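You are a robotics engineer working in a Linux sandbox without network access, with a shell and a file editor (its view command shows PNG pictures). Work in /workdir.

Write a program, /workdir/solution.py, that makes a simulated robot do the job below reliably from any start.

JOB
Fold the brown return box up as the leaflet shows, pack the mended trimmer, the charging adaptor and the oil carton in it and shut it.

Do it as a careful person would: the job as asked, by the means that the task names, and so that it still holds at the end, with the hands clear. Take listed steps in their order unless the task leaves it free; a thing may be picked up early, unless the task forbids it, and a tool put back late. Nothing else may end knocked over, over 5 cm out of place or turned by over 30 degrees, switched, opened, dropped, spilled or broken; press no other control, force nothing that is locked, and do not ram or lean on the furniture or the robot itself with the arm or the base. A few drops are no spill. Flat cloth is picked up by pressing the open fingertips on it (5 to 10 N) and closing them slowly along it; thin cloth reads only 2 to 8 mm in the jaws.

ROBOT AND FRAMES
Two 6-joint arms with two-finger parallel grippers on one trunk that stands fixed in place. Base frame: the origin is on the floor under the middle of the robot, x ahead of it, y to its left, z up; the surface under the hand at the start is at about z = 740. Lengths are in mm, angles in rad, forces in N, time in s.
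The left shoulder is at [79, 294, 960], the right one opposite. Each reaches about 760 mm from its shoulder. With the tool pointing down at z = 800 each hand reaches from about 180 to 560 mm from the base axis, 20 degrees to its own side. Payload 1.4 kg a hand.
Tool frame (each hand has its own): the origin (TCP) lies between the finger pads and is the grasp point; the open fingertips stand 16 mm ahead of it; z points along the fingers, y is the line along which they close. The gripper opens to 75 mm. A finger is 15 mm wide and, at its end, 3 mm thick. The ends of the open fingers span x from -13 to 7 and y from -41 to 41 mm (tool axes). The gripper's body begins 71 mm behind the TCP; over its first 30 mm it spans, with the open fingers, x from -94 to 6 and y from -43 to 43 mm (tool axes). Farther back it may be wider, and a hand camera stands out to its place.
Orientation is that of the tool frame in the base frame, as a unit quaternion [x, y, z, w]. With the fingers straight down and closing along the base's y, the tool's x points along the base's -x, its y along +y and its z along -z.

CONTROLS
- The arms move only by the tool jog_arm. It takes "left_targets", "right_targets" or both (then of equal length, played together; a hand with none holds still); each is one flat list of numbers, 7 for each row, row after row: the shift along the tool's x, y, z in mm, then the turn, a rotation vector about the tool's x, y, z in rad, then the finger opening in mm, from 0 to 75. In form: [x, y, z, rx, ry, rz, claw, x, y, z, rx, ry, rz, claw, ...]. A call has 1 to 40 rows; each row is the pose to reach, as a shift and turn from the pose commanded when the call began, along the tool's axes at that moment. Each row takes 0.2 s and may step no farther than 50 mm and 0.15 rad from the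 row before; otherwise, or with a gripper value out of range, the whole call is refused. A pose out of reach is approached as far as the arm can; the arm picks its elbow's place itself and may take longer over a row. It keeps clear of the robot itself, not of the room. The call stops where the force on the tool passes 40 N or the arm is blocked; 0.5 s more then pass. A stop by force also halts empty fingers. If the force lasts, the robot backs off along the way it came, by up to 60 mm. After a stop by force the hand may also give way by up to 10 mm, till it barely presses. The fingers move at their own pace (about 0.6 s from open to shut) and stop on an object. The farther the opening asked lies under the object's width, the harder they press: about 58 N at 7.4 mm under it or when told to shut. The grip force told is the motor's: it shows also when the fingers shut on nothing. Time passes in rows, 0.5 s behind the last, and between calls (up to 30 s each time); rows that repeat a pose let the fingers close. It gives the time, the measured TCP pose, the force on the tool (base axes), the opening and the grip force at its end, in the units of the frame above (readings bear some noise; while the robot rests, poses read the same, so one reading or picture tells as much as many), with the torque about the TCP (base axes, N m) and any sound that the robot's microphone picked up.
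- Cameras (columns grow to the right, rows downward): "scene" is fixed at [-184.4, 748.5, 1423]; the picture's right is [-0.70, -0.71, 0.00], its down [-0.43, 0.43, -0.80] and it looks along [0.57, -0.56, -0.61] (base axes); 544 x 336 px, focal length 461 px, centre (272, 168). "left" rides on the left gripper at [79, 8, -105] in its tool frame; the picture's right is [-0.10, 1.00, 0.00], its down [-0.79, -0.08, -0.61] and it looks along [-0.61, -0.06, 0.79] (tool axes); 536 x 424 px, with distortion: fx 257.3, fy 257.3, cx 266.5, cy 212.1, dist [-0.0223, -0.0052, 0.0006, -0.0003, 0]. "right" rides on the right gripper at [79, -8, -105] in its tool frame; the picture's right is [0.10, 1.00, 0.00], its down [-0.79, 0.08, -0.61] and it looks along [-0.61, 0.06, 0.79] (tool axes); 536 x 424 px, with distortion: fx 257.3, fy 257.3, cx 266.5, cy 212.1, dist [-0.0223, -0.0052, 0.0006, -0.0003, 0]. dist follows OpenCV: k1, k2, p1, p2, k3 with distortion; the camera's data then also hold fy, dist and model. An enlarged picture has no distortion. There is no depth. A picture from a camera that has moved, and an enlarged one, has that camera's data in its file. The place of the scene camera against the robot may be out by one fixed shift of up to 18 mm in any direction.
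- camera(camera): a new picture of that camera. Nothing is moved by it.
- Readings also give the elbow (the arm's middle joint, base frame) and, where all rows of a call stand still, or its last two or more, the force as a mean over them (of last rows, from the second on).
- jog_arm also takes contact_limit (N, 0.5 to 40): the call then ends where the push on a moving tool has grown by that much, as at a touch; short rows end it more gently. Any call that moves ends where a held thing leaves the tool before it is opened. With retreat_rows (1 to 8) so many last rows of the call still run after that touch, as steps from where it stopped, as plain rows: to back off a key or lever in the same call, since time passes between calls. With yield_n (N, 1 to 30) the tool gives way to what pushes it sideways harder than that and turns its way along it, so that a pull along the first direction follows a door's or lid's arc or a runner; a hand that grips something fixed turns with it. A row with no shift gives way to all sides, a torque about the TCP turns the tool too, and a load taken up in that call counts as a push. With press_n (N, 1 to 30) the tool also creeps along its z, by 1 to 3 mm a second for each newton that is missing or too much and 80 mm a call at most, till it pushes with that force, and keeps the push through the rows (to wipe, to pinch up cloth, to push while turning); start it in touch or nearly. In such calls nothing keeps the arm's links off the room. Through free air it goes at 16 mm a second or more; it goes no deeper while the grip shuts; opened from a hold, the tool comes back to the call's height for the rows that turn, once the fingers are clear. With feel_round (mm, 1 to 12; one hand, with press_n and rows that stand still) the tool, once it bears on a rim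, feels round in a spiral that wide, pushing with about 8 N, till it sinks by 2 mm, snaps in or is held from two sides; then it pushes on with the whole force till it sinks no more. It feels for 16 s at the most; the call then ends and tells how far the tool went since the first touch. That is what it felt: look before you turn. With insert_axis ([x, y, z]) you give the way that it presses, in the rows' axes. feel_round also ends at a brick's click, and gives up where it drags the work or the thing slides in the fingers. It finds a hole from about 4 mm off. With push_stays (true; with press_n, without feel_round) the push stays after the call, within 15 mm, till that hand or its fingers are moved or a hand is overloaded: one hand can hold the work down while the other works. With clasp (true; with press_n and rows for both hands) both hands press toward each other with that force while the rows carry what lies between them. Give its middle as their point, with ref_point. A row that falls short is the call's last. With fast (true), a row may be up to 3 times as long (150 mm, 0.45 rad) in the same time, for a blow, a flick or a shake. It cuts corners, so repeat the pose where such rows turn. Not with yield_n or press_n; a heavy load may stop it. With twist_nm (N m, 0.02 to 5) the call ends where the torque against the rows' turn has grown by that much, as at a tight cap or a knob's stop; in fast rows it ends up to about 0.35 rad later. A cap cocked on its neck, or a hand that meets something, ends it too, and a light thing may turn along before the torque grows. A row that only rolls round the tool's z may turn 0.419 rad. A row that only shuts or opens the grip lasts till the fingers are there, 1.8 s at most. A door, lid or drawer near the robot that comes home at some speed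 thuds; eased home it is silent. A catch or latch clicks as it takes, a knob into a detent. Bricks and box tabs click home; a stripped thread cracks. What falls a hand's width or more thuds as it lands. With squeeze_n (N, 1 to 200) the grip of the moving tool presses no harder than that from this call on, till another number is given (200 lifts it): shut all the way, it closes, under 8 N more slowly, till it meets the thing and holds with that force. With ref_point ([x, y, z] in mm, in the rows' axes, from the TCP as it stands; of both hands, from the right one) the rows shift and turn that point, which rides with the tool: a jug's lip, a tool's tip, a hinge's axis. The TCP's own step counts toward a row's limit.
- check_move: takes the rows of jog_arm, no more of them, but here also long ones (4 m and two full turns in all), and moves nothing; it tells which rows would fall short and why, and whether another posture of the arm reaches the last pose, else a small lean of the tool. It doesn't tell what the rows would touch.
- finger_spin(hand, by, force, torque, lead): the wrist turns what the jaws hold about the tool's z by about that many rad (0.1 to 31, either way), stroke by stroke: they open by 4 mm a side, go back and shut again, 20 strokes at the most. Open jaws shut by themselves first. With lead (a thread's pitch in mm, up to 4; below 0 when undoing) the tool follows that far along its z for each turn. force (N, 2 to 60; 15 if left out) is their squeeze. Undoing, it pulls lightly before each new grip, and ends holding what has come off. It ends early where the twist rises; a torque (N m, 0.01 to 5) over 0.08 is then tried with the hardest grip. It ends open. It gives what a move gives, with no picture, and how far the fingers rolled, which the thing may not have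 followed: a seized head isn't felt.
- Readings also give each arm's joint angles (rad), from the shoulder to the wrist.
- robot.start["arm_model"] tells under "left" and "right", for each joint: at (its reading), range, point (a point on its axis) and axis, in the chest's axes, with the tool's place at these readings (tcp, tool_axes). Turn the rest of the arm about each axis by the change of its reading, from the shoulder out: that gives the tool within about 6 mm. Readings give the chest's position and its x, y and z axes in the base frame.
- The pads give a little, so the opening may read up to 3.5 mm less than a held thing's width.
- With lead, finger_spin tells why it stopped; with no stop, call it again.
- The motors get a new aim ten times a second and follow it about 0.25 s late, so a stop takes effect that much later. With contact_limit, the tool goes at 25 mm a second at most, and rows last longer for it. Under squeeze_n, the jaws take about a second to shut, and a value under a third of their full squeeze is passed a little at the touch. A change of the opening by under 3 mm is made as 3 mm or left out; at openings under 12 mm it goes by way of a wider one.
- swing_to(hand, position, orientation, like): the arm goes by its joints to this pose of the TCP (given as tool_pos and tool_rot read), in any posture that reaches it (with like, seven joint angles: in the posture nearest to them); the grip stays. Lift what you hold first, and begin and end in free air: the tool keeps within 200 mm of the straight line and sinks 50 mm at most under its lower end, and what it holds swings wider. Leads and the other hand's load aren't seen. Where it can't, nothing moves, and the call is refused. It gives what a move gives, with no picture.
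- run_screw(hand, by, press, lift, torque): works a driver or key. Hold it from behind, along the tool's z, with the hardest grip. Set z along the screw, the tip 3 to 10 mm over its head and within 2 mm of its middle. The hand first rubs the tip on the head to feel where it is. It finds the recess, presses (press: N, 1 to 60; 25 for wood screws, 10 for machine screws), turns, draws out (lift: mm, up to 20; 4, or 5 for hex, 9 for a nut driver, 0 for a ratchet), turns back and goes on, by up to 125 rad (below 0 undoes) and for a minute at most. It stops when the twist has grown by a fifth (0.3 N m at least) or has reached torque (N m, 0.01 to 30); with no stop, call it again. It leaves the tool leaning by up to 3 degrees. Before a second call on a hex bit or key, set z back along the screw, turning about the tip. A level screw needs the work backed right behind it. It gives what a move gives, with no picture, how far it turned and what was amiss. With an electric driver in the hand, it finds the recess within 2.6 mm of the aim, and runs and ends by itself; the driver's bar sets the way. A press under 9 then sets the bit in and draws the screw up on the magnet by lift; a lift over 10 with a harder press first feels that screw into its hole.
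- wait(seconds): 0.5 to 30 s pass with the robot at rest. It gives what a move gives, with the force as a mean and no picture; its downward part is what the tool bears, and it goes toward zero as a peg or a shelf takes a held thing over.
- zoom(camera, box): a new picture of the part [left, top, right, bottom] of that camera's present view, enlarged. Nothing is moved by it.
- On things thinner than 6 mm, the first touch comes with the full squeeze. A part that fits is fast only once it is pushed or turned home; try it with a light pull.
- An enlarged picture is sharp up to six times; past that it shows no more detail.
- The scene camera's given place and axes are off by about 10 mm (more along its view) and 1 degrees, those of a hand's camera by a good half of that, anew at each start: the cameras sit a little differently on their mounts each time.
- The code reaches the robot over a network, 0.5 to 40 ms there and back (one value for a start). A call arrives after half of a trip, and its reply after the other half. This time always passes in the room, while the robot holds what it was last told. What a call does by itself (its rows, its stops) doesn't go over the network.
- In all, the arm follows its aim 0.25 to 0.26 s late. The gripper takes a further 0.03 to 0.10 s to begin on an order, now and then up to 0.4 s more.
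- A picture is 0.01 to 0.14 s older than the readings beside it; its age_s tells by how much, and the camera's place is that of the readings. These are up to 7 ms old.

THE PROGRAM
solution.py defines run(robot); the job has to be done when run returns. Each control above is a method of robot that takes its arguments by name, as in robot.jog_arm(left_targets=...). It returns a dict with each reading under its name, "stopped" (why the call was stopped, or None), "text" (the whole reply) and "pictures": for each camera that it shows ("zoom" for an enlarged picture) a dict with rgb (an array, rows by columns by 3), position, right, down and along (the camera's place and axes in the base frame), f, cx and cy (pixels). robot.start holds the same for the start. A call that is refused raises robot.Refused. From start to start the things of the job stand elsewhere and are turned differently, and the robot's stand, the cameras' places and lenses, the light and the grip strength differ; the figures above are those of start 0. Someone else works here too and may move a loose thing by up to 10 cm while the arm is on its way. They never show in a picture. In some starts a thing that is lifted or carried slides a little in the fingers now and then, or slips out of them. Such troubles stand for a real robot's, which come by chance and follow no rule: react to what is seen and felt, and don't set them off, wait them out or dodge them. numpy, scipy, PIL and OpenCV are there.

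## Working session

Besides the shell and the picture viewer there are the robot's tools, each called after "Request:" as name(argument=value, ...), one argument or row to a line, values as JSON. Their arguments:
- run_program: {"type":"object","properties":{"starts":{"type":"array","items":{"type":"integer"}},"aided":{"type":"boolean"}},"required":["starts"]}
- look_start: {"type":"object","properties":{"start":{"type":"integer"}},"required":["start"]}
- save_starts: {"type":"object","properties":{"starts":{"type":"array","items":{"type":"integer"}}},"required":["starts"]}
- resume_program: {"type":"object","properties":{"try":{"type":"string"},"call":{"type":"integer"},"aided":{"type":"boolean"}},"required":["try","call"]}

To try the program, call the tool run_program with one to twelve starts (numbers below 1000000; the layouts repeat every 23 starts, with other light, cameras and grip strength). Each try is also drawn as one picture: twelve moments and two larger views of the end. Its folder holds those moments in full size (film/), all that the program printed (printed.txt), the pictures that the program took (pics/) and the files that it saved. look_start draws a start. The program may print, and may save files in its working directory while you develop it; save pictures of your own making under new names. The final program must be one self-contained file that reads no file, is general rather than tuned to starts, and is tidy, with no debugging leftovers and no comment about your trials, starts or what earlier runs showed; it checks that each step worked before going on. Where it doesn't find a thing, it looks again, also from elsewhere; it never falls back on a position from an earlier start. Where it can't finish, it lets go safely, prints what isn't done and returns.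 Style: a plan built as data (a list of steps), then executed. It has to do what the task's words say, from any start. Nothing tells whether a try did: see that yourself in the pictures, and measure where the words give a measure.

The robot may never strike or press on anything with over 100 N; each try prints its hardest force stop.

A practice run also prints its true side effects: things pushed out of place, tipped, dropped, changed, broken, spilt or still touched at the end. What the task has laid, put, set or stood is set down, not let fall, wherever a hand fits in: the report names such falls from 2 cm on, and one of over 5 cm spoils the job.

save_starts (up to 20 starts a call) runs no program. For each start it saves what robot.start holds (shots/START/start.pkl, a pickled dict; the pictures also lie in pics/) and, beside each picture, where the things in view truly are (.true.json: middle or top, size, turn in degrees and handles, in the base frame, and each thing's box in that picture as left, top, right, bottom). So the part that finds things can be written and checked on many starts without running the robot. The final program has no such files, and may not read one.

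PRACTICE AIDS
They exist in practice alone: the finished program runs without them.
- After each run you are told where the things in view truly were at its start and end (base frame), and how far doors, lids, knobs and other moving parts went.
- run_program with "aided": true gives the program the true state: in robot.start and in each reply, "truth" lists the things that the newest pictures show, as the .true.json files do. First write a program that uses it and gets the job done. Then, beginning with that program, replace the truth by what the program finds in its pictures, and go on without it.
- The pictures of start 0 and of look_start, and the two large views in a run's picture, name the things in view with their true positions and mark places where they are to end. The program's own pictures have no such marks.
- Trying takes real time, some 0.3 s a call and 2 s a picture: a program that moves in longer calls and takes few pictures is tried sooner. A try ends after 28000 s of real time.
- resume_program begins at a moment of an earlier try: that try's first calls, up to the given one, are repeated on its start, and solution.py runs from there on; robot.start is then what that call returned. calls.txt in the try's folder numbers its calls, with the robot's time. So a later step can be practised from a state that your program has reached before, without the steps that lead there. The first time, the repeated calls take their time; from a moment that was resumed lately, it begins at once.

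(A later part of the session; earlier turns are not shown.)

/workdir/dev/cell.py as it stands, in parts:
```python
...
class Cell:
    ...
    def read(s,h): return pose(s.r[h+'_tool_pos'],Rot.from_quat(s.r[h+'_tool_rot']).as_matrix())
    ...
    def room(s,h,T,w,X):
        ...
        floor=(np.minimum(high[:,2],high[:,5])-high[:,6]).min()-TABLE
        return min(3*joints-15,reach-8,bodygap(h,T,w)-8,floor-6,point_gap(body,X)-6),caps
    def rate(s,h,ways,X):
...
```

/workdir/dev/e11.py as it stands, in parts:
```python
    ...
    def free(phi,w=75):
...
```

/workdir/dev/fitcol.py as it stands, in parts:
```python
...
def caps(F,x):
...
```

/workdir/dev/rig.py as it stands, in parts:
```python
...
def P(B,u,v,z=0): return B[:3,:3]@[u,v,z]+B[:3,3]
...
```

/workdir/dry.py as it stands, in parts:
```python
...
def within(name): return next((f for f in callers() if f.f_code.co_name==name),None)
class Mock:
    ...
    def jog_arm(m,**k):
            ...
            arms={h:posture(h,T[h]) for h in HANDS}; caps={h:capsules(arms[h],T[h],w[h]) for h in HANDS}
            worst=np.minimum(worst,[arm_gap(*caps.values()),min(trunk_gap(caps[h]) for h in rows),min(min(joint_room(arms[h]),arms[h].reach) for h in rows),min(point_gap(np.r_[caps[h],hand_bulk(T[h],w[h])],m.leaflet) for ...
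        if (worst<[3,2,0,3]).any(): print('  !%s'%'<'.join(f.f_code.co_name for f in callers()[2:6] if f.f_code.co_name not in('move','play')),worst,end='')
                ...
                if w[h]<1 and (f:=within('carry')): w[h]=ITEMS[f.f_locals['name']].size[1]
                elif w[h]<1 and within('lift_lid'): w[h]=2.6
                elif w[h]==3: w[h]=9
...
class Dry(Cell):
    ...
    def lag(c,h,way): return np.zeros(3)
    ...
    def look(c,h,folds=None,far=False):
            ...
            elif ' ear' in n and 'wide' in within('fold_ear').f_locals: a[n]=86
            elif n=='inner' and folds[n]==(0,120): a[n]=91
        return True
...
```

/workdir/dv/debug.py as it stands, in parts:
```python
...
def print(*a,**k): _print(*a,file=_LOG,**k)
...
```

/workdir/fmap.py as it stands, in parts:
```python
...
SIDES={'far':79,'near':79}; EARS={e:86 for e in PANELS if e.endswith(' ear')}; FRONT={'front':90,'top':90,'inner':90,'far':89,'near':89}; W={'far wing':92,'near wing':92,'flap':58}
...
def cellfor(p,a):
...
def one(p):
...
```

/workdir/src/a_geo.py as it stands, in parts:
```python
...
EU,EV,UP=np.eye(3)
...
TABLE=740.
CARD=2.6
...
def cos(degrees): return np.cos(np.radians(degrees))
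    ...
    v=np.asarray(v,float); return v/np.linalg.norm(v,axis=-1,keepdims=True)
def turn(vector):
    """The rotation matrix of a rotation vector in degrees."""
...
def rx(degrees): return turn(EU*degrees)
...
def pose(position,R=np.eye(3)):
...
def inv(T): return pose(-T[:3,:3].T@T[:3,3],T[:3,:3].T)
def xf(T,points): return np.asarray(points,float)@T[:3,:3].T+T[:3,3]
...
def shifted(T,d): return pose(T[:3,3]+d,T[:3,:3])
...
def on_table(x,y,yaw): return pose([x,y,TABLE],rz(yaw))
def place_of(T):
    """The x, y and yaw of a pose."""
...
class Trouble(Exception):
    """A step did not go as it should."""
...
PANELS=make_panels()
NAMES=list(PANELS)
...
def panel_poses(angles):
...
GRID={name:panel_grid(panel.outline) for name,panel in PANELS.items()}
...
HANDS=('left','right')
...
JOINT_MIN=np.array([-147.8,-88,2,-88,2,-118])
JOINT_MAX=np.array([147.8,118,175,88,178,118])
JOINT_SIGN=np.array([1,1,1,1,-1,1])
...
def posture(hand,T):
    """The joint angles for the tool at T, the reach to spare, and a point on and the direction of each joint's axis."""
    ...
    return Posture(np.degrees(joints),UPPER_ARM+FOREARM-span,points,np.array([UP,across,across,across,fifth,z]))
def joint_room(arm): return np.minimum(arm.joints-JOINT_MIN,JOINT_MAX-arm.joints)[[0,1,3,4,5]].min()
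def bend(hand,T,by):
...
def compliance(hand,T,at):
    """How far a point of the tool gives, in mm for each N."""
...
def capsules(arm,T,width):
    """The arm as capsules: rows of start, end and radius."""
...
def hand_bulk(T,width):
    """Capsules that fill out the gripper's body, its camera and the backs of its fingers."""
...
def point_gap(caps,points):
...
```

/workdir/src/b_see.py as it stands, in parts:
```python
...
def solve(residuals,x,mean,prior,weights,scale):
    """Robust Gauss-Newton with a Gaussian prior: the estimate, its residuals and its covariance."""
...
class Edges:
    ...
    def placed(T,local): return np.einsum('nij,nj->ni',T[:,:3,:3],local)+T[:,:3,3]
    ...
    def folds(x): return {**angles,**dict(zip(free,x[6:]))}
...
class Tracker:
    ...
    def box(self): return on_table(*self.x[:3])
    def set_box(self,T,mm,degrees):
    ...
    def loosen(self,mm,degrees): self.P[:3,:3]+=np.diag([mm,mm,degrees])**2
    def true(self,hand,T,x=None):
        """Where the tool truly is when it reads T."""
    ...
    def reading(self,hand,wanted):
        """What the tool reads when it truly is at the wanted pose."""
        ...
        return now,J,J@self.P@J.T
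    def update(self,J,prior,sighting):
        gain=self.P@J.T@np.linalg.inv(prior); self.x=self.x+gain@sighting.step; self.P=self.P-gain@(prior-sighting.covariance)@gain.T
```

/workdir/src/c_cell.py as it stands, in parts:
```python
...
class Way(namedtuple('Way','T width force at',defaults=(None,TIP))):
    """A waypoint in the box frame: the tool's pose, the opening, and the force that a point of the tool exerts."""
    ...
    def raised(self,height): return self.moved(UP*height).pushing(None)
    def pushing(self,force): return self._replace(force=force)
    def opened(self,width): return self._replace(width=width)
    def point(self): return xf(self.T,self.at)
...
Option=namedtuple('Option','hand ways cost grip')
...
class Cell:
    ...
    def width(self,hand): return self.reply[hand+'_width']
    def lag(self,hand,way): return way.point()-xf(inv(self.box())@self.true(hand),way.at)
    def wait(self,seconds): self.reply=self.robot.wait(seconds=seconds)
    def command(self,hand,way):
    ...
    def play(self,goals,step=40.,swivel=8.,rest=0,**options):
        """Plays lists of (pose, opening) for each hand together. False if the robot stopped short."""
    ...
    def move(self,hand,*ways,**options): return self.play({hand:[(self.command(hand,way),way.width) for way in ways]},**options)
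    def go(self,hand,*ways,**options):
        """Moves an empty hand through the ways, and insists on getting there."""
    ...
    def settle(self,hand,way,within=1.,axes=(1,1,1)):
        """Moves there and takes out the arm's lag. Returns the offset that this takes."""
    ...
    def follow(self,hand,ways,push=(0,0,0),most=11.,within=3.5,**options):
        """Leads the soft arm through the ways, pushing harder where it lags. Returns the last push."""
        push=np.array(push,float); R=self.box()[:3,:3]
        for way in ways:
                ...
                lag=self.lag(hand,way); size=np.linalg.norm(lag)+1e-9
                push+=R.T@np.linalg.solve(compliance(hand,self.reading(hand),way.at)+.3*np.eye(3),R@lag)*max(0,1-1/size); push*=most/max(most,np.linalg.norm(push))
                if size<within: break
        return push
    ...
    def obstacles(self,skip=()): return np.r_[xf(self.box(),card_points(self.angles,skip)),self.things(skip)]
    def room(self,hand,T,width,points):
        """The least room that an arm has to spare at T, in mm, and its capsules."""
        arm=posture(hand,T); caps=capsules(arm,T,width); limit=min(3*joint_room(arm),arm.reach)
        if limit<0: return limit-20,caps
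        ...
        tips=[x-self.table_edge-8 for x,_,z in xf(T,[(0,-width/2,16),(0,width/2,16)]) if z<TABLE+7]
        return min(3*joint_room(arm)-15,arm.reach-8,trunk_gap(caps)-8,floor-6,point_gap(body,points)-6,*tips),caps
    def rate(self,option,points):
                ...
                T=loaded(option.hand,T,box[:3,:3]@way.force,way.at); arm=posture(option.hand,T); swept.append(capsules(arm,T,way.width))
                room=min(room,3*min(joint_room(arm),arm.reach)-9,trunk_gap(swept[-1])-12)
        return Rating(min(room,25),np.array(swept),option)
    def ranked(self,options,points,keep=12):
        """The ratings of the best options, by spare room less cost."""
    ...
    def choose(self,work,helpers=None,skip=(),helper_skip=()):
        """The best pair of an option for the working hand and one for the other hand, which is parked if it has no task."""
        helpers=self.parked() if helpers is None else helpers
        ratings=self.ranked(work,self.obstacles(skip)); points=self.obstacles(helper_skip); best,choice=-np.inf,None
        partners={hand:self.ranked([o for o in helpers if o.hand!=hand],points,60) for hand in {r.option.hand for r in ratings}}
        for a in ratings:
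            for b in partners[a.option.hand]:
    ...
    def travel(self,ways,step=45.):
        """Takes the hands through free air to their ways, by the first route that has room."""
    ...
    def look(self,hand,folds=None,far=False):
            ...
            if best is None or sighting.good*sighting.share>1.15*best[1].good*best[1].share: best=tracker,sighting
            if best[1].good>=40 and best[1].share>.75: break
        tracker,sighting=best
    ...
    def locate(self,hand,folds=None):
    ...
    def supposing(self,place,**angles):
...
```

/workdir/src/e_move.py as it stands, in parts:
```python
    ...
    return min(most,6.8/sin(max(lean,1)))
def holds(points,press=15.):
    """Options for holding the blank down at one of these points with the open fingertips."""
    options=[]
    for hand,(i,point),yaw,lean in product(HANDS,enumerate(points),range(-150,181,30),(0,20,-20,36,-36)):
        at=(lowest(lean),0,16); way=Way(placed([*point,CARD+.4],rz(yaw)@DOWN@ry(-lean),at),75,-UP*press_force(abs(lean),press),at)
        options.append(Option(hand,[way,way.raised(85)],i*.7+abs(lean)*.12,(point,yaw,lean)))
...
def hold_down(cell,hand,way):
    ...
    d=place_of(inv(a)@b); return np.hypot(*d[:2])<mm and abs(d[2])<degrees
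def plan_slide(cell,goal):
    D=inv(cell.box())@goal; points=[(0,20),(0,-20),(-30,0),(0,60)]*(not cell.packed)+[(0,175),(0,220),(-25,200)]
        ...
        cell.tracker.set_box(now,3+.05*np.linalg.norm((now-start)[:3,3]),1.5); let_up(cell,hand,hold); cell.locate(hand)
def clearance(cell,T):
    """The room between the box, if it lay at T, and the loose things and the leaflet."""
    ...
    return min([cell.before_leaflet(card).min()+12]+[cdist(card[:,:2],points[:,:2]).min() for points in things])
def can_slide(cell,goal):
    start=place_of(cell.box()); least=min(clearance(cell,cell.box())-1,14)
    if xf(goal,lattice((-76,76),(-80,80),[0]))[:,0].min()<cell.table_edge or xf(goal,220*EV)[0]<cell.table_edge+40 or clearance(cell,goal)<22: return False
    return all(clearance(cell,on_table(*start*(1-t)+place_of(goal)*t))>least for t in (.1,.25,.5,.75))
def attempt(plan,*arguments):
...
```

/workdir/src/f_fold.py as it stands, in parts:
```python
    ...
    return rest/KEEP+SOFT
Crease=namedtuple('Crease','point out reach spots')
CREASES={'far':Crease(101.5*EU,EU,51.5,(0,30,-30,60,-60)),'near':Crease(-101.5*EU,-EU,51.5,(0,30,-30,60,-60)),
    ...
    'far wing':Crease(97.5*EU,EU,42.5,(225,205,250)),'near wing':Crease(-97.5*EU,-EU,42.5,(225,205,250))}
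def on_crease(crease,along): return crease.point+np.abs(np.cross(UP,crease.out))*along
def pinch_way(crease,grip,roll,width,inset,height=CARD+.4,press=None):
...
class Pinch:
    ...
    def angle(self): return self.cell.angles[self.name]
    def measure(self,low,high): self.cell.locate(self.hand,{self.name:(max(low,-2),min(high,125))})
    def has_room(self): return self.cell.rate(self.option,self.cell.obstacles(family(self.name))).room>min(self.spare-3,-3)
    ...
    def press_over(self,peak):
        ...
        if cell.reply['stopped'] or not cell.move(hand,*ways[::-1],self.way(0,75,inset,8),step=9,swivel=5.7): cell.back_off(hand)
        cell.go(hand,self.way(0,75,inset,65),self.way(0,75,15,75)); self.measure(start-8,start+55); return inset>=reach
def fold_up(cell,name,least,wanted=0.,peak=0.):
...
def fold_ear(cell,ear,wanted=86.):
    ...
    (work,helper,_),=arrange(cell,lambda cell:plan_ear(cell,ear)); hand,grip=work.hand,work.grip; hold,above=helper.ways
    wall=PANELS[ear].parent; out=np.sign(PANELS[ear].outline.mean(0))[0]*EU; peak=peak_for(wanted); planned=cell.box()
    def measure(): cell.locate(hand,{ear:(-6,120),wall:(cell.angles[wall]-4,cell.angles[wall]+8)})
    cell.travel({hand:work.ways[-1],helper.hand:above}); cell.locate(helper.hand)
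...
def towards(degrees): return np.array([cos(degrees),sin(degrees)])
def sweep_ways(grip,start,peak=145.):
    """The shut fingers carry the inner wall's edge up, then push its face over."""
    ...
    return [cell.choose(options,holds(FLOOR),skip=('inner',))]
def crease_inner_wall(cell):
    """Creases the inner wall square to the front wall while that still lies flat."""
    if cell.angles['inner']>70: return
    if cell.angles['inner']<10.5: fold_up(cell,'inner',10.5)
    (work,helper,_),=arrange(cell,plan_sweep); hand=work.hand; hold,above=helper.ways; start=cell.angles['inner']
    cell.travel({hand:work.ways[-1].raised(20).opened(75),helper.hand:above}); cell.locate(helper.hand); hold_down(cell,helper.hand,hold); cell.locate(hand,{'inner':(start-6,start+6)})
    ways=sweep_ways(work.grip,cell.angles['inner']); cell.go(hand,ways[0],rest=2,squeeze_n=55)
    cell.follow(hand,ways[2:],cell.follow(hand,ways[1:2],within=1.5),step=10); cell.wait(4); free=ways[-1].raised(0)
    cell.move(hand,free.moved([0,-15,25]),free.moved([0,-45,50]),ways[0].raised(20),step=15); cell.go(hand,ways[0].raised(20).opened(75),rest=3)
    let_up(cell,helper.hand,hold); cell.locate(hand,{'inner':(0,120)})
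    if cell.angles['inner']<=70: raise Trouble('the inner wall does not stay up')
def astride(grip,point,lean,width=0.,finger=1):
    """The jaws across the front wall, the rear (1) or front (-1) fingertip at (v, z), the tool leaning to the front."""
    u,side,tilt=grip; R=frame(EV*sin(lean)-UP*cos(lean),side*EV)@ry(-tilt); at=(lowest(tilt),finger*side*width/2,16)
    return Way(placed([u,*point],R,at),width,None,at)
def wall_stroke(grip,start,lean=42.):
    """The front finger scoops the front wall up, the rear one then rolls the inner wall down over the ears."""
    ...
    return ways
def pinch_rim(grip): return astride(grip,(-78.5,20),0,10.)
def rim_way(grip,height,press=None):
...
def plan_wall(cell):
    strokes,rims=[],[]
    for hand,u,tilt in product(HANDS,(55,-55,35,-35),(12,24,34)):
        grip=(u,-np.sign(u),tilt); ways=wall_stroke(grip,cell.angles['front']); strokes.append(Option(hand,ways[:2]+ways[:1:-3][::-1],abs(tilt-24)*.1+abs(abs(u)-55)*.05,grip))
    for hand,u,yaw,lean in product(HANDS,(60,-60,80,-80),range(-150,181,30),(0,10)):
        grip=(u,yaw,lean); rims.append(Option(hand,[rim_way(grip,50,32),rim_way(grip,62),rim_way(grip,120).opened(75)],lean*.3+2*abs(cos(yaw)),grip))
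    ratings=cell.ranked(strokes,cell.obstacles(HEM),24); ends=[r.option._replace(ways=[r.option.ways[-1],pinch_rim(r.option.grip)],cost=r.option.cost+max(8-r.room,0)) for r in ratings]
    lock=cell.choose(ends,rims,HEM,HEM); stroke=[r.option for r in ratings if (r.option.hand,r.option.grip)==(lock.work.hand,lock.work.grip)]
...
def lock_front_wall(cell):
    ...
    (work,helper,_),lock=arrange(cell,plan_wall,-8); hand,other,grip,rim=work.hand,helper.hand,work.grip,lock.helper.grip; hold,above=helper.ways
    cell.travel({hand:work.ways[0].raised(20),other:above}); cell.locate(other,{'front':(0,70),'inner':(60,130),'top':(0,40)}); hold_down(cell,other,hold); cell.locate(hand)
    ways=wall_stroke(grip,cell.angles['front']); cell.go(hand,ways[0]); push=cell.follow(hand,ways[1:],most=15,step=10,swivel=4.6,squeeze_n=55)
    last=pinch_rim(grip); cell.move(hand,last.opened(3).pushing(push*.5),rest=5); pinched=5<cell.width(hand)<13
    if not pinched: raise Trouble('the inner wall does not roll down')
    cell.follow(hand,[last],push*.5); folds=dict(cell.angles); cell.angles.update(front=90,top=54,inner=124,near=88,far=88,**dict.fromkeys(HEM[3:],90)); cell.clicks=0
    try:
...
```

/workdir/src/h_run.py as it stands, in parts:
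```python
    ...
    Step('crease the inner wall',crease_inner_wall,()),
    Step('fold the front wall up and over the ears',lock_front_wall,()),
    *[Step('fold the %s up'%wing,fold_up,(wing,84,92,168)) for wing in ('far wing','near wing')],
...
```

```bash
cd /workdir; awk '$2>589 && $2<606' runs/065_start8/calls.txt | cut -c1-170; sed -n '/MARK 7/,$p' runs/065_start19/log.txt | cut -c1-170 | head -24
```

```text
325 589.6 s wait
326 594.0 s jog_arm
327 594.0 s camera
328 595.9 s jog_arm
329 597.8 s jog_arm
330 597.8 s camera
331 598.6 s jog_arm
332 600.8 s jog_arm
333 602.1 s jog_arm
334 603.1 s jog_arm
335 604.0 s jog_arm
336 604.9 s jog_arm
MARK 7 1072.6 fold the front wall up and over the ears [1569s]
  plan [416. 133.  13.] r[-55,1,24|(0,60),30,0]11 r[-55,1,24|80,60,0]3
  #123 lock_front_wall l BOXERR [ 9.  9. -4.] front -0 inner 90(77)BAD top -1(1)  135/0.67 137/0.68 137/0.68 159/0.69
  #124 lock_front_wall r BOXERR [ 8. 10. -3.] 
  STOP follow t1111 stopped in row 4 (right hand): the held thing left the tool; the commanded 
  #125 lock_front_wall l BOXERR [22.  8. -5.] front!90/81 inner!124/19 near!88/73 52/0.22 84/0.57 84/0.57
  STOP follow t1149 stopped in row 2 (right hand): the held thing left the tool; the commanded 
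  STOP lock_front_wall t1161 stopped in row 7 (left hand): the arm was blocked; the commanded pose is no
  STOP lock_front_wall t1168 stopped in row 29 (left hand): the arm was blocked; the commanded pose is n
  STOP lock_front_wall t1168 stopped in row 1 (right hand): the held thing left the tool; the commanded 
  STOP lock_front_wall t1175 stopped in row 33 (left hand): the arm was blocked; the commanded pose is n
  STOP lock_front_wall t1182 stopped in row 32 (left hand): the arm was blocked; the commanded pose is n
  STOP lock_front_wall t1186 stopped in row 2 (right hand): the held thing left the tool; the commanded 
  #126 lock_front_wall l BOXERR [16.  6. -3.] front 40(52)BAD inner!100/38 nfe!90/75 near!80/69 104/0.54 166/0.87 183/0.77
Trouble while trying to fold the front wall up and over the ears: the tabs have not clicked home.
  #127 attempt l BOXERR [13.  9. -3.]  220/0.63 217/0.64 222/0.64
  plan [429. 177.  16.] r[-55,1,34|(0,25),-120,36]16 r[-55,1,34|80,60,0]6
  #128 lock_front_wall l BOXERR [15. 10. -4.] front 47(49) inner 56(38)BAD top -4(0)  137/0.57 134/0.57 134/0.57 213/0.52
  #129 lock_front_wall r BOXERR [13. 13. -3.]  97/0.53 92/0.51 96/0.53
  STOP lock_front_wall t1242 stopped in row 4 (right hand): the held thing left the tool; the commanded 
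Trouble while trying to fold the front wall up and over the ears: the inner wall does not roll down.
  #130 attempt l BOXERR [11. 12. -4.]  62/0.21 250/0.69 267/0.70
  plan [418. 203.  14.] r[-55,1,34|(0,60),0,0]11 r[-55,1,34|80,60,0]14
  #131 lock_front_wall l BOXERR [12. 12. -5.] front 41(52)BAD inner 59(34)BAD top -0  106/0.59 107/0.59 106/0.59 154/0.53
```

```bash
cd /workdir; ls runs/065_start8/film runs/065_start13/film | tr '\n' ' '; echo; cat runs/065_start8/printed.txt | tail -5 | cut -c1-400; awk '$2>586 && $2<600' runs/065_start13/calls.txt | tr '\n' ';'; echo; grep -rh "hand on something" runs/*/log.txt runs/*/printed.txt | cut -c1-260 | sort | uniq | head -8
```

```text
runs/065_start13/film: 00_0s.png 01_33s.png 02_62s.png 03_99s.png 04_135s.png 05_168s.png 06_212s.png 07_269s.png 08_336s.png 09_468s.png 10_579s.png 11_708s.png  runs/065_start8/film: 00_0s.png 01_59s.png 02_85s.png 03_111s.png 04_143s.png 05_181s.png 06_228s.png 07_284s.png 08_359s.png 09_455s.png 10_564s.png 11_693s.png 
326 586.1 s jog_arm;327 587.0 s jog_arm;328 588.0 s jog_arm;329 588.9 s jog_arm;330 589.8 s jog_arm;331 591.0 s jog_arm;332 592.1 s jog_arm;333 593.2 s jog_arm;334 594.5 s jog_arm;335 595.7 s jog_arm;336 597.1 s jog_arm;337 598.0 s jog_arm;338 599.2 s jog_arm;
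  STOP follow t597 stopped in row 2 (right hand): the arm was blocked (hand on something outsi
  STOP follow t666 stopped in row 2 (right hand): the arm was blocked (hand on something outsi
  STOP t118 stopped in row 21 (left hand): the arm was blocked (hand on something outside); the commanded pose is now the measured one []
  STOP t148 stopped in row 30 (left hand): the arm was blocked (hand on something outside); the commanded pose is now the measured one []
  STOP t192 stopped in row 24 (left hand): the arm was blocked (hand on something outside); the commanded pose is now the measured one []
  STOP t246 stopped in row 4 (left hand): the arm was blocked (hand on something outside); the commanded pose is now the measured one []
  STOP t28 stopped in row 3 (left hand): the arm was blocked (hand on something outside); the commanded pose is now the measured one []
  STOP t75 stopped in row 4 (left hand): the arm was blocked (hand on something outside); the commanded pose is now the measured one []
```

```bash
cd /workdir; cat > tmp/w1.py <<'E'
import sys; sys.path.insert(0,'.')
from tl import *
R={r['pic']:r for r in records('runs/065_start8') if 'hand' in r}
c=cell_of(R[58]); print({k:round(v) for k,v in c.angles.items()}); print(place_of(c.box()),c.table_edge,{n:place_of(T) for n,T in c.items.items()})
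grip=(-55,1,34); ways=wall_stroke(grip,0); P=panel_poses(c.angles)
for w in ways[:5]:
    T=c.box()@w.T; arm=posture('right',T); caps=np.r_[capsules(arm,T,w.width),hand_bulk(T,w.width)]
    z=np.minimum(caps[:,2],caps[:,5])-caps[:,6]-TABLE
    print(w.point(),'joints',arm.joints,'\n  z',z.round())
    print('  ',[(n,i,round(point_gap(caps[i:i+1],xf(c.box()@P[n],GRID[n])))) for n in NAMES for i in range(len(caps)) if point_gap(caps[i:i+1],xf(c.box()@P[n],GRID[n]))<8])
    print('  C',np.linalg.eigvalsh(compliance('right',T,w.at)))
E
python3 tmp/w1.py
```

```text
{'front': 0, 'top': 2, 'inner': 79, 'back': 0, 'lid': 0, 'flap': 0, 'near': 80, 'near front ear': 87, 'near back ear': 86, 'near wing': 0, 'far': 82, 'far front ear': 87, 'far back ear': 86, 'far wing': 0}
[408.6 127.6  -2.9] 290.0 {'trimmer': array([ 578.2, -180.1,  165.9]), 'adaptor': array([ 426. , -333.9,   24.3]), 'oil carton': array([ 539. , -307.6,   67.8])}
[ -55. -160.   67.] joints [ 39.3  13.5 144.8 -30.2  92.1  56.5] 
  z [121.  68. 180.  93. 187. 104. 156. 139. 201. 204. 220. 255. 173. 170. 122. 146. 115. 123.  70.]
   []
  C [ 0.4  5.6 11.8]
[ -55. -160.    2.] joints [ 39.3  30.5 146.2 -48.7  92.1  56.5] 
  z [ 56.   3. 115.  28. 122.  39.  91.  74. 136. 139. 153. 183. 173. 105.  57.  81.  50.  58.   5.]
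   []
  C [ 0.4  5.6 12. ]
[ -55.  -137.3    2. ] joints [ 42.5  31.9 142.4 -46.3  89.6  58.5] 
  z [ 56.   3. 115.  28. 122.  39.  91.  74. 136. 139. 153. 184. 173. 105.  57.  81.  50.  58.   5.]
   [('front', 1, 6), ('front', 18, 7), ('top', 1, 2), ('top', 18, 5), ('inner', 1, 0), ('inner', 18, 2)]
  C [ 0.4  5.8 12.3]
[ -55.  -136.     4.1] joints [ 42.7  31.5 142.2 -45.6  89.4  58.6] 
  z [ 58.   5. 117.  30. 124.  41.  93.  76. 138. 142. 156. 186. 173. 107.  59.  83.  52.  60.   7.]
   [('front', 1, 6), ('front', 18, 8), ('top', 1, 4), ('top', 18, 6), ('inner', 1, -2), ('inner', 18, 1)]
  C [ 0.4  5.8 12.3]
[ -55.  -131.9   16. ] joints [ 43.2  28.7 141.5 -42.2  89.   58.9] 
  z [ 70.  17. 129.  42. 136.  53. 105.  88. 150. 153. 168. 199. 173. 119.  71.  95.  64.  72.  19.]
   [('inner', 1, 1), ('inner', 18, 0)]
  C [ 0.4  5.9 12.3]
```

```bash
cd /workdir; mkdir -p bak; cp -r src bak/src_065; cat > tmp/ed.py <<'E'
import sys
def sub(f,a,b):
    s=open('/workdir/'+f).read(); assert s.count(a)==1,(f,s.count(a),a[:60]); open('/workdir/'+f,'w').write(s.replace(a,b))
def between(f,a,z,b):
    """replace from a up to (not including) z"""
    s=open('/workdir/'+f).read(); assert s.count(a)==1,(f,s.count(a),a[:60]); i=s.index(a); j=s.index(z,i+1) if z else len(s); open('/workdir/'+f,'w').write(s[:i]+b+s[j:])
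E
cat > tmp/e1.py <<'E'
from ed import *
between('src/b_see.py','    def update(self,J,prior,sighting):',None,'''    def update(self,J,prior,sighting):
        """Takes a sighting in. One that is far off the prediction means that the box has moved."""
        weight=np.linalg.inv(sighting.covariance); information=weight-np.linalg.inv(prior)
        if sighting.step@np.linalg.solve(prior,sighting.step)>10: self.loosen(20,6)
        gain=self.P@J.T@np.linalg.inv(np.eye(6)+information@J@self.P@J.T); self.x=self.x+gain@weight@sighting.step
        P=self.P-gain@information@J@self.P; self.P=(P+P.T)/2
''')
sub('src/b_see.py','''    def true(self,hand,T,x=None):''','''    def joint_error(self,hand): return self.x[self.FIRST[hand]:][:6]*JOINT_SIGN
    def true(self,hand,T,x=None):''')
sub('src/a_geo.py','def joint_room(arm): return np.minimum(arm.joints-JOINT_MIN,JOINT_MAX-arm.joints)[[0,1,3,4,5]].min()','def joint_room(joints): return np.minimum(joints-JOINT_MIN,JOINT_MAX-joints)[[0,1,3,4,5]].min()')
sub('src/a_geo.py','def turn(vector):','def capped(v,most): return v*most/max(most,np.linalg.norm(v))\ndef turn(vector):')
sub('src/c_cell.py','limit=min(3*joint_room(arm),arm.reach)','joints=joint_room(arm.joints-self.tracker.joint_error(hand)); limit=min(3*joints,arm.reach)')
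sub('src/c_cell.py','return min(3*joint_room(arm)-15,','return min(3*joints-15,')
sub('src/c_cell.py','3*min(joint_room(arm),arm.reach)-9','3*min(joint_room(arm.joints-self.tracker.joint_error(option.hand)),arm.reach)-9')
sub('dry.py','joint_room(arms[h])','joint_room(arms[h].joints)')
sub('src/c_cell.py','''    def wait(self,seconds)''','''    def strain(self,hand,way,lag):
        """The force that holds the soft arm back by this lag."""
        R=self.box()[:3,:3]; return R.T@np.linalg.solve(compliance(hand,self.reading(hand),way.at)+.3*np.eye(3),R@lag)
    def wait(self,seconds)''')
sub('src/c_cell.py','push=np.array(push,float); R=self.box()[:3,:3]','push=np.array(push,float)')
sub('src/c_cell.py','''                push+=R.T@np.linalg.solve(compliance(hand,self.reading(hand),way.at)+.3*np.eye(3),R@lag)*max(0,1-1/size); push*=most/max(most,np.linalg.norm(push))
''','''                push=capped(push+self.strain(hand,way,lag)*max(0,1-1/size),most)
''')
sub('src/c_cell.py','if best[1].good>=40 and best[1].share>.75: break','if best[1].good>=40 and best[1].share>(.75 if far or best[1].good<90 else .62): break')
sub('src/e_move.py','def holds(points,press=15.):','def holds(points,press=15.,height=CARD+.4,yaws=range(-150,181,30)):')
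sub('src/e_move.py','enumerate(points),range(-150,181,30),(0,20','enumerate(points),yaws,(0,20')
sub('src/e_move.py','placed([*point,CARD+.4]','placed([*point,height]')
between('src/e_move.py','def plan_slide(cell,goal):','def clearance(','''def partway(start,goal,part): return on_table(*place_of(start)*(1-part)+place_of(goal)*part)
def plan_slide(cell,goal,both):
    """The holds for drawing the box to the goal: one on the lid and one near the front, or a single one."""
    D=inv(cell.box())@goal; points=cell.obstacles()
    def drawn(options):
        ratings=[rating for hand in HANDS for rating in cell.ranked([o for o in options if o.hand==hand],points,40)]
        return [o._replace(ways=o.ways+[way._replace(T=D@way.T) for way in o.ways],cost=o.cost+max(6-room,0)) for room,_,o in ratings]
    if both:
        floor=[(0,-25),(-45,-25),(0,25)]+[(0,-115),(-55,-115)]*(cell.angles['inner']<8); front=holds([(0,-83)],9,55,(90,-90)) if cell.packed else holds(floor,9)
        choice=cell.choose(drawn(front),drawn(holds([(0,230),(-40,230),(0,180)],9)),NAMES,NAMES); return choice.spare,choice[:2]
    parked=[o for o in cell.parked() if cell.rate(o,np.r_[points,cell.supposing(place_of(goal)).obstacles()]).room>0]
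    choice=cell.choose(drawn(holds([(0,50),(0,10),(-40,30)]*(not cell.packed)+[(0,175)],10)),parked,NAMES); return choice.spare,choice[:2]
def draw(cell,grips,goal):
    """Presses the fingertips on the card and draws it to the goal."""
    start=cell.box(); drawn,pushes={},{}
    for hand,way in grips.items(): hold_down(cell,hand,way)
    for hand,way in grips.items():
        drawn[hand]=way.moved(-cell.lag(hand,way)*(1,1,0)); pushes[hand]=capped((xf(inv(start)@goal,way.point())-way.point())*.2,2.)
    for part in (.4,.8,1,1,1):
        now=partway(start,goal,part); ways={hand:way._replace(T=inv(start)@now@way.T,force=way.force+pushes[hand]) for hand,way in drawn.items()}
        moved=cell.play({hand:[(cell.command(hand,way),75)] for hand,way in ways.items()},step=12,swivel=3,rest=1); lags={hand:cell.lag(hand,way)*(1,1,0) for hand,way in ways.items()}
        if not moved or part==1 and np.linalg.norm(list(lags.values()),axis=1).max()<4: break
        pushes={hand:capped(pushes[hand]+cell.strain(hand,way,lags[hand])*(1,1,0),6.) for hand,way in ways.items()}
    for rise in (0,85):
        ends={hand:way.moved(-lags[hand]).raised(rise) for hand,way in ways.items()}; cell.play({hand:[(cell.command(hand,way),75)] for hand,way in ends.items()},step=20+rise/4)
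    cell.tracker.set_box(shifted(now,-start[:3,:3]@np.mean(list(lags.values()),0)),10,6)
def slide(cell,goal):
    """Slides the box over the table. It takes both hands to turn it."""
    for _ in range(4):
        start=cell.box(); straight=pose(goal[:3,3],start[:3,:3]); plans=[]
        if near(start,goal,9,3): return
        stops=[(goal,1,True),(goal,.5,True)]+[(straight,part,False) for part in (1,.5,.25) if not near(start,straight,9/part,1)]
        for end,part,both in stops:
            stop=partway(start,end,part); plan=attempt(plan_slide,cell,stop,both) if both or can_slide(cell,stop,10) else None
            if plan: plans.append((*plan,stop))
            if plan and plan[0]>0: break
        if not plans: return
        _,options,stop=max(plans,key=lambda plan:plan[0]); grips={o.hand:o.ways[0] for o in options if o.grip}
        cell.travel({o.hand:o.ways[bool(o.grip)] for o in options}); cell.locate(options[0].hand)
        if near(cell.box(),start,20,6): draw(cell,grips,stop); cell.wait(.5); cell.locate(options[0].hand)
''')
sub('src/e_move.py','def can_slide(cell,goal):\n    start=place_of(cell.box()); least','def can_slide(cell,goal,spare=22.):\n    least')
sub('src/e_move.py','clearance(cell,goal)<22','clearance(cell,goal)<spare')
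sub('src/e_move.py','clearance(cell,on_table(*start*(1-t)+place_of(goal)*t))>least for t in','clearance(cell,partway(cell.box(),goal,part))>least for part in')
# folds
sub('src/f_fold.py',"def measure(self,low,high): self.cell.locate(self.hand,{self.name:(max(low,-2),min(high,125))})","def measure(self,low,high): self.cell.locate(self.hand,{self.name:(max(low,-2),min(high,self.crease.highest))})")
between('src/f_fold.py',"Crease=namedtuple","def on_crease","""Crease=namedtuple('Crease','point out reach spots highest')
CREASES={'far':Crease(101.5*EU,EU,51.5,(0,30,-30,60,-60),83),'near':Crease(-101.5*EU,-EU,51.5,(0,30,-30,60,-60),83),
    'inner':Crease(-144.4*EV,-EV,48.8,(0,20,-20),60),'flap':Crease(301*EV,EV,42.3,(0,30,-30,60,-60),90),
    'far wing':Crease(97.5*EU,EU,42.5,(225,205,250),106),'near wing':Crease(-97.5*EU,-EU,42.5,(225,205,250),106)}
""")
sub('src/f_fold.py',"cell.go(hand,self.way(0,75,inset,65),self.way(0,75,15,75)); self.measure(start-8,start+55)","cell.go(hand,self.way(0,75,inset,65),self.way(0,75,inset+5 if peak<150 else 10,75),rest=1); self.measure(start-8,start+55)")
sub('src/f_fold.py',"cell.locate(hand,{ear:(-6,120),wall:(cell.angles[wall]-4,cell.angles[wall]+8)})","cell.locate(hand,{ear:(-6,120)})")
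sub('src/f_fold.py',"    wall=PANELS[ear].parent; out=np.sign","    out=np.sign")
sub('src/f_fold.py',"def sweep_ways(grip,start,peak=145.):","def sweep_ways(grip,start,peak=158.):")
between('src/f_fold.py','def crease_inner_wall(cell):','def astride(','''def crease_inner_wall(cell):
    """Creases the inner wall square to the front wall while that still lies flat."""
    if cell.angles['inner']>=80: return
    if cell.angles['inner']<10.5: fold_up(cell,'inner',10.5)
    (work,helper,_),=arrange(cell,plan_sweep); hand=work.hand; hold,above=helper.ways; start=cell.angles['inner']; over=work.ways[-1].raised(20).opened(75)
    cell.travel({hand:over,helper.hand:above}); cell.locate(helper.hand); hold_down(cell,helper.hand,hold); cell.locate(hand,{'inner':(start-6,start+6)})
    for peak in (158,168):
        ways=sweep_ways(work.grip,cell.angles['inner'],peak); cell.go(hand,ways[0],rest=2,squeeze_n=55)
        cell.follow(hand,ways[2:],cell.follow(hand,ways[1:2],within=1.5),step=10); cell.wait(4); free=ways[-1].raised(0)
        cell.move(hand,free.moved([0,-15,25]),free.moved([0,-45,55]),over.opened(0),step=15); cell.go(hand,over,rest=3); cell.locate(hand,{'inner':(0,110)})
        if cell.angles['inner']>=83: break
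    let_up(cell,helper.hand,hold)
    if cell.angles['inner']<76: raise Trouble('the inner wall does not stay up')
''')
between('src/f_fold.py','def wall_stroke(','def pinch_rim(','''def lift_way(grip,front,width=0.):
    """The jaws on the standing inner wall, with the front wall raised by this angle."""
    u,side,tilt,peak=grip; lean=np.interp(front,(0,peak),(-6,peak-16)); point=xf(panel_poses({'front':front,'inner':90+lean-front})['inner'],[u,-168,0])
    return astride((u,side,tilt),point[1:],-lean,width,0).pushing(rx(-front)@UP*np.interp(front,(0,12,60),(0,.8,1.6)))
def plan_lift(cell):
    options=[]
    for hand,u,side,tilt,peak in product(HANDS,(0,-35,35),(1,-1),(0,12,-12,24,-24,34,-34),(56,48,40)):
        grip=(u,side,tilt,peak); first=lift_way(grip,0,46); options.append(Option(hand,[lift_way(grip,peak),first,first.raised(70).opened(75)],(56-peak)*.3+abs(tilt)*.1+abs(u)*.03,grip))
    return [cell.choose(options,holds(FLOOR),skip=('inner',))]
def crease_front_wall(cell):
    """Swings the front wall up by the inner wall, so that a fingertip gets under it."""
    if cell.angles['front']>=15: return
    work,helper,_=arrange(cell,lambda cell:plan_lift(cell)+plan_wall(cell),-8)[0]; hand,grip=work.hand,work.grip; hold,above=helper.ways; start=cell.angles['front']
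    cell.travel({hand:work.ways[-1],helper.hand:above}); cell.locate(helper.hand); hold_down(cell,helper.hand,hold); cell.locate(hand); first=lift_way(grip,start,46).raised(0)
    first=first.moved(cell.settle(hand,first.raised(35),1.5)); cell.move(hand,first,step=12,rest=1); cell.move(hand,first.opened(0),rest=5,squeeze_n=14)
    if not .8<cell.width(hand)<8: raise Trouble('the inner wall is not in the fingers')
    rest=KEEP*(grip[-1]-SOFT); last=lift_way(grip,rest,40).raised(0)
    if cell.move(hand,*[lift_way(grip,front) for front in np.linspace(start,grip[-1],9)[1:]],step=12,rest=16): cell.move(hand,last.opened(0),step=8,swivel=5,rest=1)
    cell.move(hand,last,rest=3); cell.go(hand,Way(last.T@pose([0,0,-45]),40),work.ways[-1].raised(25),step=20,rest=1); let_up(cell,helper.hand,hold)
    cell.locate(hand,{'front':(0,50),'inner':(60,110)})
    if cell.angles['front']<12: raise Trouble('the front wall does not stay up')
def wall_stroke(grip,start,lean=42.):
    """The front finger scoops the front wall up, the rear one then rolls the inner wall down over the ears."""
    def crease(front,top): return 51*towards(180-front)+6.7*towards(180-front-top)+[-86.7,CARD/2]
    def tip(front):
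        face=max(front,90-lean); return np.maximum(crease(front,0)-12*towards(180-face)+CARD/2*towards(270-face),[-999,3])
    first=np.maximum(tip(start)+[-13,-4],[-999,3]); ways=[astride(grip,p,lean,75,-1) for p in (first+65*towards(90+lean/2),first)]
    ways+=[astride(grip,tip(front),lean,75,-1) for front in np.linspace(start,86,int((86-start)/13)+2)]+[astride(grip,tip(88),lean-3,54,-1)]
    for d in range(0,76,15):
        p=crease(90,np.interp(d,(0,75),(8,30)))+41*towards(-d)+CARD/2*towards(90-d); roll=np.interp(d,(0,45,75),(25,8,0)); ways.append(astride(grip,p,roll,(p[0]+88)/cos(roll)))
    return ways
''')
sub('src/f_fold.py',"ways=wall_stroke(grip,cell.angles['front']); strokes.append(Option(hand,ways[:2]+ways[:1:-3][::-1],","ways=wall_stroke(grip,max(cell.angles['front'],22)); pressed=[way.pushing(np.array([0,4.,-10])) for way in ways[-4::3]]\n        strokes.append(Option(hand,ways[:2]+[ways[-7]]+pressed,")
sub('src/f_fold.py',"ways=[r.option.ways[-1],pinch_rim(r.option.grip)]","ways=[r.option.ways[-1].pushing(None),pinch_rim(r.option.grip)]")
sub('src/f_fold.py',"pinched=5<cell.width(hand)<13\n    if not pinched: raise","\n    if not 6<cell.width(hand)<13: raise")
sub('src/f_fold.py',"rest=5); \n","rest=5)\n")
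sub('src/f_fold.py',"cell.locate(other,{'front':(0,70),'inner':(60,130),'top':(0,40)}); hold_down(cell,other,hold); cell.locate(hand)","cell.locate(other); hold_down(cell,other,hold); cell.locate(hand)")
sub('src/h_run.py',"    Step('fold the front wall up and over","    Step('crease the front wall',crease_front_wall,()),\n    Step('fold the front wall up and over")
sub('dry.py',"elif within('lift_lid')" if 0 else "elif w[h]<1 and within('lift_lid'): w[h]=2.6","elif w[h]<1 and (within('lift_lid') or within('crease_front_wall') and not within('arrange')): w[h]=2.6")
sub('dry.py',"elif n=='inner' and folds[n]==(0,120): a[n]=91","elif n=='inner' and folds[n]==(0,110): a[n]=91\n            elif n=='front' and folds[n]==(0,50): a[n]=26")
E
PYTHONPATH=tmp python3 tmp/e1.py && cat fmap.py | head -30; time python3 dry.py 12 19 8 0 2 14
```

```text
from dry import *
import dry
SIDES={'far':79,'near':79}; EARS={e:86 for e in PANELS if e.endswith(' ear')}; FRONT={'front':90,'top':90,'inner':90,'far':89,'near':89}; W={'far wing':92,'near wing':92,'flap':58}
ST={'far':({},lambda c:plan_pinch(c,'far')),'near':({'far':79},lambda c:plan_pinch(c,'near')),
 **{k:(SIDES,lambda c,e=e:plan_ear(c,e)) for k,e in (('fbe','far back ear'),('nbe','near back ear'),('ffe','far front ear'),('nfe','near front ear'))},
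 'inner':({**SIDES,**EARS},lambda c:plan_pinch(c,'inner')),'sweep':({**SIDES,**EARS,'inner':15},plan_sweep),'wall':({**SIDES,**EARS,'inner':91},plan_wall),
 **{k:({**EARS,**FRONT},lambda c,e=e:plan_pinch(c,e)) for k,e in (('fw','far wing'),('nw','near wing'),('flap','flap'))},'lid':({**EARS,**FRONT,**W},plan_lid)}
def cellfor(p,a):
    c=Dry(Mock(13)); c.tracker.set_box(on_table(*p),1,1); c.angles.update(a); return c
def one(p):
    out=''
    for k in KEYS:
        a,f=ST[k]; r=attempt(f,cellfor(p,a)); out+='%s%3.0f  '%(r[0].work.hand[0],merit(r)) if r else '  --  '
        if V and r: out+=str([['%.0f'%x.spare]+[g for g in o.grip or () if np.ndim(g)<2] for x in r for o in x[:2]]).replace('np.float64','').replace('np.int64','')
    return '%4d %4d %3d  '%p+out
if __name__=='__main__':
    KEYS=sys.argv[1].split(',') if sys.argv[1]!='all' else list(ST); from multiprocessing import Pool
    print(' '*15+''.join('%-6s'%k for k in KEYS))
    with Pool(2) as P:
        for l in P.imap(one,list(product(*[eval(a) for a in sys.argv[2:5]]))): print(l,flush=True)
12 edge 290 [510. 237.  41.] |su l25/10 >[392. 165.   0.] >[392. 165.   8.] l25/14 |fbe l9/9 |nbe >[412. 195.   0.] >[412. 195.   0.] >[412. 195.   0.] >[412. 195.   0.] >[412. 195.   0.] TROUBLE the arms find no room for it  calls 91 rows 614 looks 23 cpu 43
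19 edge 195 [337.  33.  18.] |su l17/0 >[412. 135.   0.] l20/8 |fbe l25/3 |nbe l25/1 |ffe r25/12 |nfe r25/6 |inn l3/6 r24/4 |fro >[412. 135.  24.] >[412. 135.  24.] >[412. 135.  24.] >[412. 135.  24.] >[412. 135.  24.] TROUBLE the arms find no room for it  calls 163 rows 1138 looks 38 cpu 185
8 edge 285 [477.  83.  -2.] |su l17/14 >[412. 135.   0.] l17/0 |fbe l21/2 |nbe l25/1 |ffe r25/12 |nfe r25/6 |inn l3/6 r24/4 |fro >[432. 135.  24.] >[432. 135.  24.] >[432. 135.  24.] >[432. 135.  24.] >[432. 135.  24.] TROUBLE the arms find no room for it  calls 169 rows 1227 looks 40 cpu 204
0 edge 240 [436. 260. -13.] |su l5/0 l25/8 |fbe >[392. 165.   0.] l25/2 |nbe l25/10 |ffe >[392. 165.  -8.] r4/4 |nfe >[412. 195.   0.] r18/11 |inn l3/6 r24/4 |fro aside:a[ 440. -280.   70.] >[412. 135.  24.] >[412. 135.  24.] >[412. 135.  24.] >[412. 135.  24.] TROUBLE the arms find no room for it  calls 208 rows 1451 looks 50 cpu 237
2 edge 170 [324. 239.  30.] |su l17/0 >[332. 225. -24.] l7/2 |fbe l25/5 |nbe >[332. 225. -24.] >[332. 225. -24.] >[332. 225. -24.] >[332. 225. -24.] >[332. 225. -24.] TROUBLE the arms find no room for it  calls 92 rows 638 looks 23 cpu 89
14 edge 285 [529.  60.  29.] |su >[412. 135.   0.] l17/0 >[472. 135.   0.] l17/13 |fbe >[412. 135.   0.] l25/3 |nbe l25/1 |ffe r25/12 |nfe r25/6 |inn l3/6 r24/4 |fro >[432. 135.  24.] >[432. 135.  24.] >[432. 135.  24.] >[432. 135.  24.] >[432. 135.  24.] TROUBLE the arms find no room for it  calls 187 rows 1369 looks 44 cpu 222
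real	9m20.256s
user	16m5.961s
sys	0m0.331s
```

```bash
cd /workdir; sed -i "s/'wall':({\*\*SIDES/'lift':({**SIDES,**EARS,'inner':91},plan_lift),'wall':({**SIDES/" fmap.py; time timeout 100 python3 fmap.py lift,wall [412] [105,135] [0] -v
cat > tmp/w2.py <<'E'
import sys; sys.path.insert(0,'.'); sys.argv=['x']
from fmap import *
for p,g,a in (((392,165,8),(412,195,0),SIDES),((337,33,18),(412,135,0),{}),((412,135,0),(412,105,4),{**EARS,**FRONT,**W}),((510,237,41),(412,135,0),{}),((324,239,30),(332,225,-24),{})):
    c=cellfor(p,a)
    for part,both in ((1,True),(.5,True),(1,False)):
        t=time.time(); r=attempt(plan_slide,c,partway(c.box(),on_table(*g),part),both); print(p,part,both,r and (round(r[0]),[(o.hand,o.grip) for o in r[1]]),'%.1f'%(time.time()-t))
E
timeout 100 python3 tmp/w2.py
```

```text
               lift  wall  
 412  105   0    --  r -7  [['8', -55, (1), 24], ['8', (0, 60), 30, 0], ['-6', -55, (1), 24], ['-6', 60, 60, 0]]
 412  135   0    --  r -4  [['6', -55, (1), 24], ['6', (0, 60), 0, 0], ['-3', -55, (1), 24], ['-3', 80, 60, 0]]
(392, 165, 8) 1 True None 1.0
(392, 165, 8) 0.5 True None 1.0
(392, 165, 8) 1 False (25, [('left', ((0, 50), -90, 0)), ('right', None)]) 0.5
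(337, 33, 18) 1 True None 0.7
(337, 33, 18) 0.5 True (25, [('right', ((0, -25), -60, 0)), ('left', ((0, 230), -30, -20))]) 0.8
(337, 33, 18) 1 False (25, [('left', ((0, 50), -120, 0)), ('right', None)]) 0.3
(412, 135, 0) 1 True None 0.7
(412, 135, 0) 0.5 True None 0.6
(412, 135, 0) 1 False (25, [('left', ((0, 50), -90, 0)), ('right', None)]) 0.4
(510, 237, 41) 1 True None 0.3
(510, 237, 41) 0.5 True None 0.3
(510, 237, 41) 1 False (25, [('left', ((0, 50), -120, 0)), ('right', None)]) 0.2
(324, 239, 30) 1 True None 0.4
(324, 239, 30) 0.5 True None 0.4
(324, 239, 30) 1 False (25, [('left', ((0, 50), -90, 0)), ('right', None)]) 0.2
real	0m3.156s
user	0m4.162s
sys	0m0.164s
```

```bash
cd /workdir; cat > tmp/e2.py <<'E'
from ed import *
between('src/c_cell.py',"        helpers=self.parked() if helpers is None else helpers","        for a in ratings:","""        groups=[work] if helpers is None else [[o for o in work if o.hand==hand] for hand in HANDS]; points=self.obstacles(skip); best,choice=-np.inf,None
        ratings=[rating for group in groups for rating in self.ranked(group,points)]; helpers=self.parked() if helpers is None else helpers; points=self.obstacles(helper_skip)
        partners={hand:self.ranked([o for o in helpers if o.hand!=hand],points,60) for hand in {r.option.hand for r in ratings}}
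""")
sub('src/e_move.py',"""    def drawn(options):
        ratings=[rating for hand in HANDS for rating in cell.ranked([o for o in options if o.hand==hand],points,40)]""","""    def drawn(options,*hands):
        ratings=[rating for hand in hands for rating in cell.ranked([o for o in options if o.hand==hand],points,40)]""")
sub('src/e_move.py',"floor=[(0,-25),(-45,-25),(0,25)]+[(0,-115),(-55,-115)]*(cell.angles['inner']<8); front=holds([(0,-83)],9,55,(90,-90)) if cell.packed else holds(floor,9)",
"floor=[(0,-115),(-55,-115)]*(cell.angles['front']<12)+[(0,-35),(-45,-35)]; front=holds([(0,-83),(-40,-83)],9,55,(90,-90)) if cell.angles['top']>=85 else holds(floor,9)")
sub('src/e_move.py',"drawn(front),drawn(holds([(0,230),(-40,230),(0,180)],9))","drawn(front,'right'),drawn(holds([(0,230),(-40,230),(0,180)],9),'left')")
sub('src/e_move.py',"+[(0,175)],10)),parked","+[(0,175)],10),*HANDS),parked")
sub('src/f_fold.py',"product(HANDS,(55,-55,35,-35),(12,24,34))","product(['right'],(-55,-35),(12,24,34))") if 0 else 0
E
PYTHONPATH=tmp python3 tmp/e2.py; time timeout 100 python3 fmap.py lift,wall,sweep [392,412] [105,135,165] [0] -v | cut -c1-250; timeout 100 python3 tmp/w2.py
```

```text
               lift  wall  sweep 
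 392  105   0  r-17  [['-7', -35, 1, 34, 40], ['-7', (0, 45), -30, 0]]r -3  [['-1', -55, (1), 24], ['-1', (30, 35), -30, 0], ['3', -55, (1), 24], ['3', 80, 60, 0]]r  4  [['24', 0], ['24', (0, 25), 0, 20]]
 392  135   0  r-17  [['-6', -35, 1, 34, 40], ['-6', (30, 35), -30, 0]]r -6  [['11', -35, (1), 24], ['11', (0, 60), 30, 0], ['-4', -35, (1), 24], ['-4', 80, 60, 0]]r  4  [['24', 0], ['24', (0, 25), 0, 20]]
 392  165   0  r-17  [['-6', -35, 1, 34, 40], ['-6', (30, 35), -30, 0]]r -6  [['11', -35, (1), 24], ['11', (0, 60), 30, 0], ['-4', -35, (1), 24], ['-4', 80, 60, 0]]r  4  [['25', 0], ['25', (0, 45), -90, 0]]
 412  105   0  r-17  [['-7', -35, 1, 34, 40], ['-7', (0, 45), -30, 0]]r -7  [['8', -55, (1), 24], ['8', (0, 60), 30, 0], ['-6', -55, (1), 24], ['-6', 60, 60, 0]]r  4  [['24', 0], ['24', (0, 25), 0, 20]]
 412  135   0  r-17  [['-6', -35, 1, 34, 40], ['-6', (30, 35), -30, 0]]r -4  [['6', -55, (1), 24], ['6', (0, 60), 0, 0], ['-3', -55, (1), 24], ['-3', 80, 60, 0]]r  4  [['24', 0], ['24', (0, 25), 0, 20]]
 412  165   0  r-18  [['-8', -35, 1, 34, 40], ['-8', (0, 45), -30, 0]]r -3  [['-2', -55, (1), 34], ['-2', (0, 25), 0, 0], ['13', -55, (1), 34], ['13', 80, 60, 0]]r  4  [['25', 0], ['25', (0, 45), -90, 0]]
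(392, 165, 8) 1 True (25, [('right', ((0, -115), 30, 20)), ('left', ((0, 230), -90, 0))]) 0.8
(392, 165, 8) 0.5 True (25, [('right', ((-55, -115), -30, 0)), ('left', ((0, 230), -90, 0))]) 0.7
(392, 165, 8) 1 False (25, [('left', ((0, 50), -90, 0)), ('right', None)]) 0.5
(337, 33, 18) 1 True (25, [('right', ((0, -115), -60, 0)), ('left', ((0, 180), 30, 0))]) 0.7
(337, 33, 18) 0.5 True (25, [('right', ((0, -115), -60, 0)), ('left', ((0, 180), -90, 0))]) 0.6
(337, 33, 18) 1 False (25, [('left', ((0, 50), -120, 0)), ('right', None)]) 0.4
(412, 135, 0) 1 True (25, [('right', ((0, -83), 90, 36)), ('left', ((0, 230), -90, 0))]) 0.3
(412, 135, 0) 0.5 True (25, [('right', ((0, -83), 90, 36)), ('left', ((0, 230), -90, 0))]) 0.3
(412, 135, 0) 1 False (25, [('left', ((0, 50), -90, 0)), ('right', None)]) 0.4
(510, 237, 41) 1 True None 0.1
(510, 237, 41) 0.5 True None 0.1
(510, 237, 41) 1 False (25, [('left', ((0, 50), -120, 0)), ('right', None)]) 0.1
(324, 239, 30) 1 True (8, [('right', ((0, -115), 90, 36)), ('left', ((0, 230), -60, -20))]) 0.3
(324, 239, 30) 0.5 True (19, [('right', ((-55, -115), 90, 20)), ('left', ((0, 180), 0, -20))]) 0.4
(324, 239, 30) 1 False (25, [('left', ((0, 50), -90, 0)), ('right', None)]) 0.2
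real	0m15.845s
user	0m29.091s
sys	0m0.129s
```

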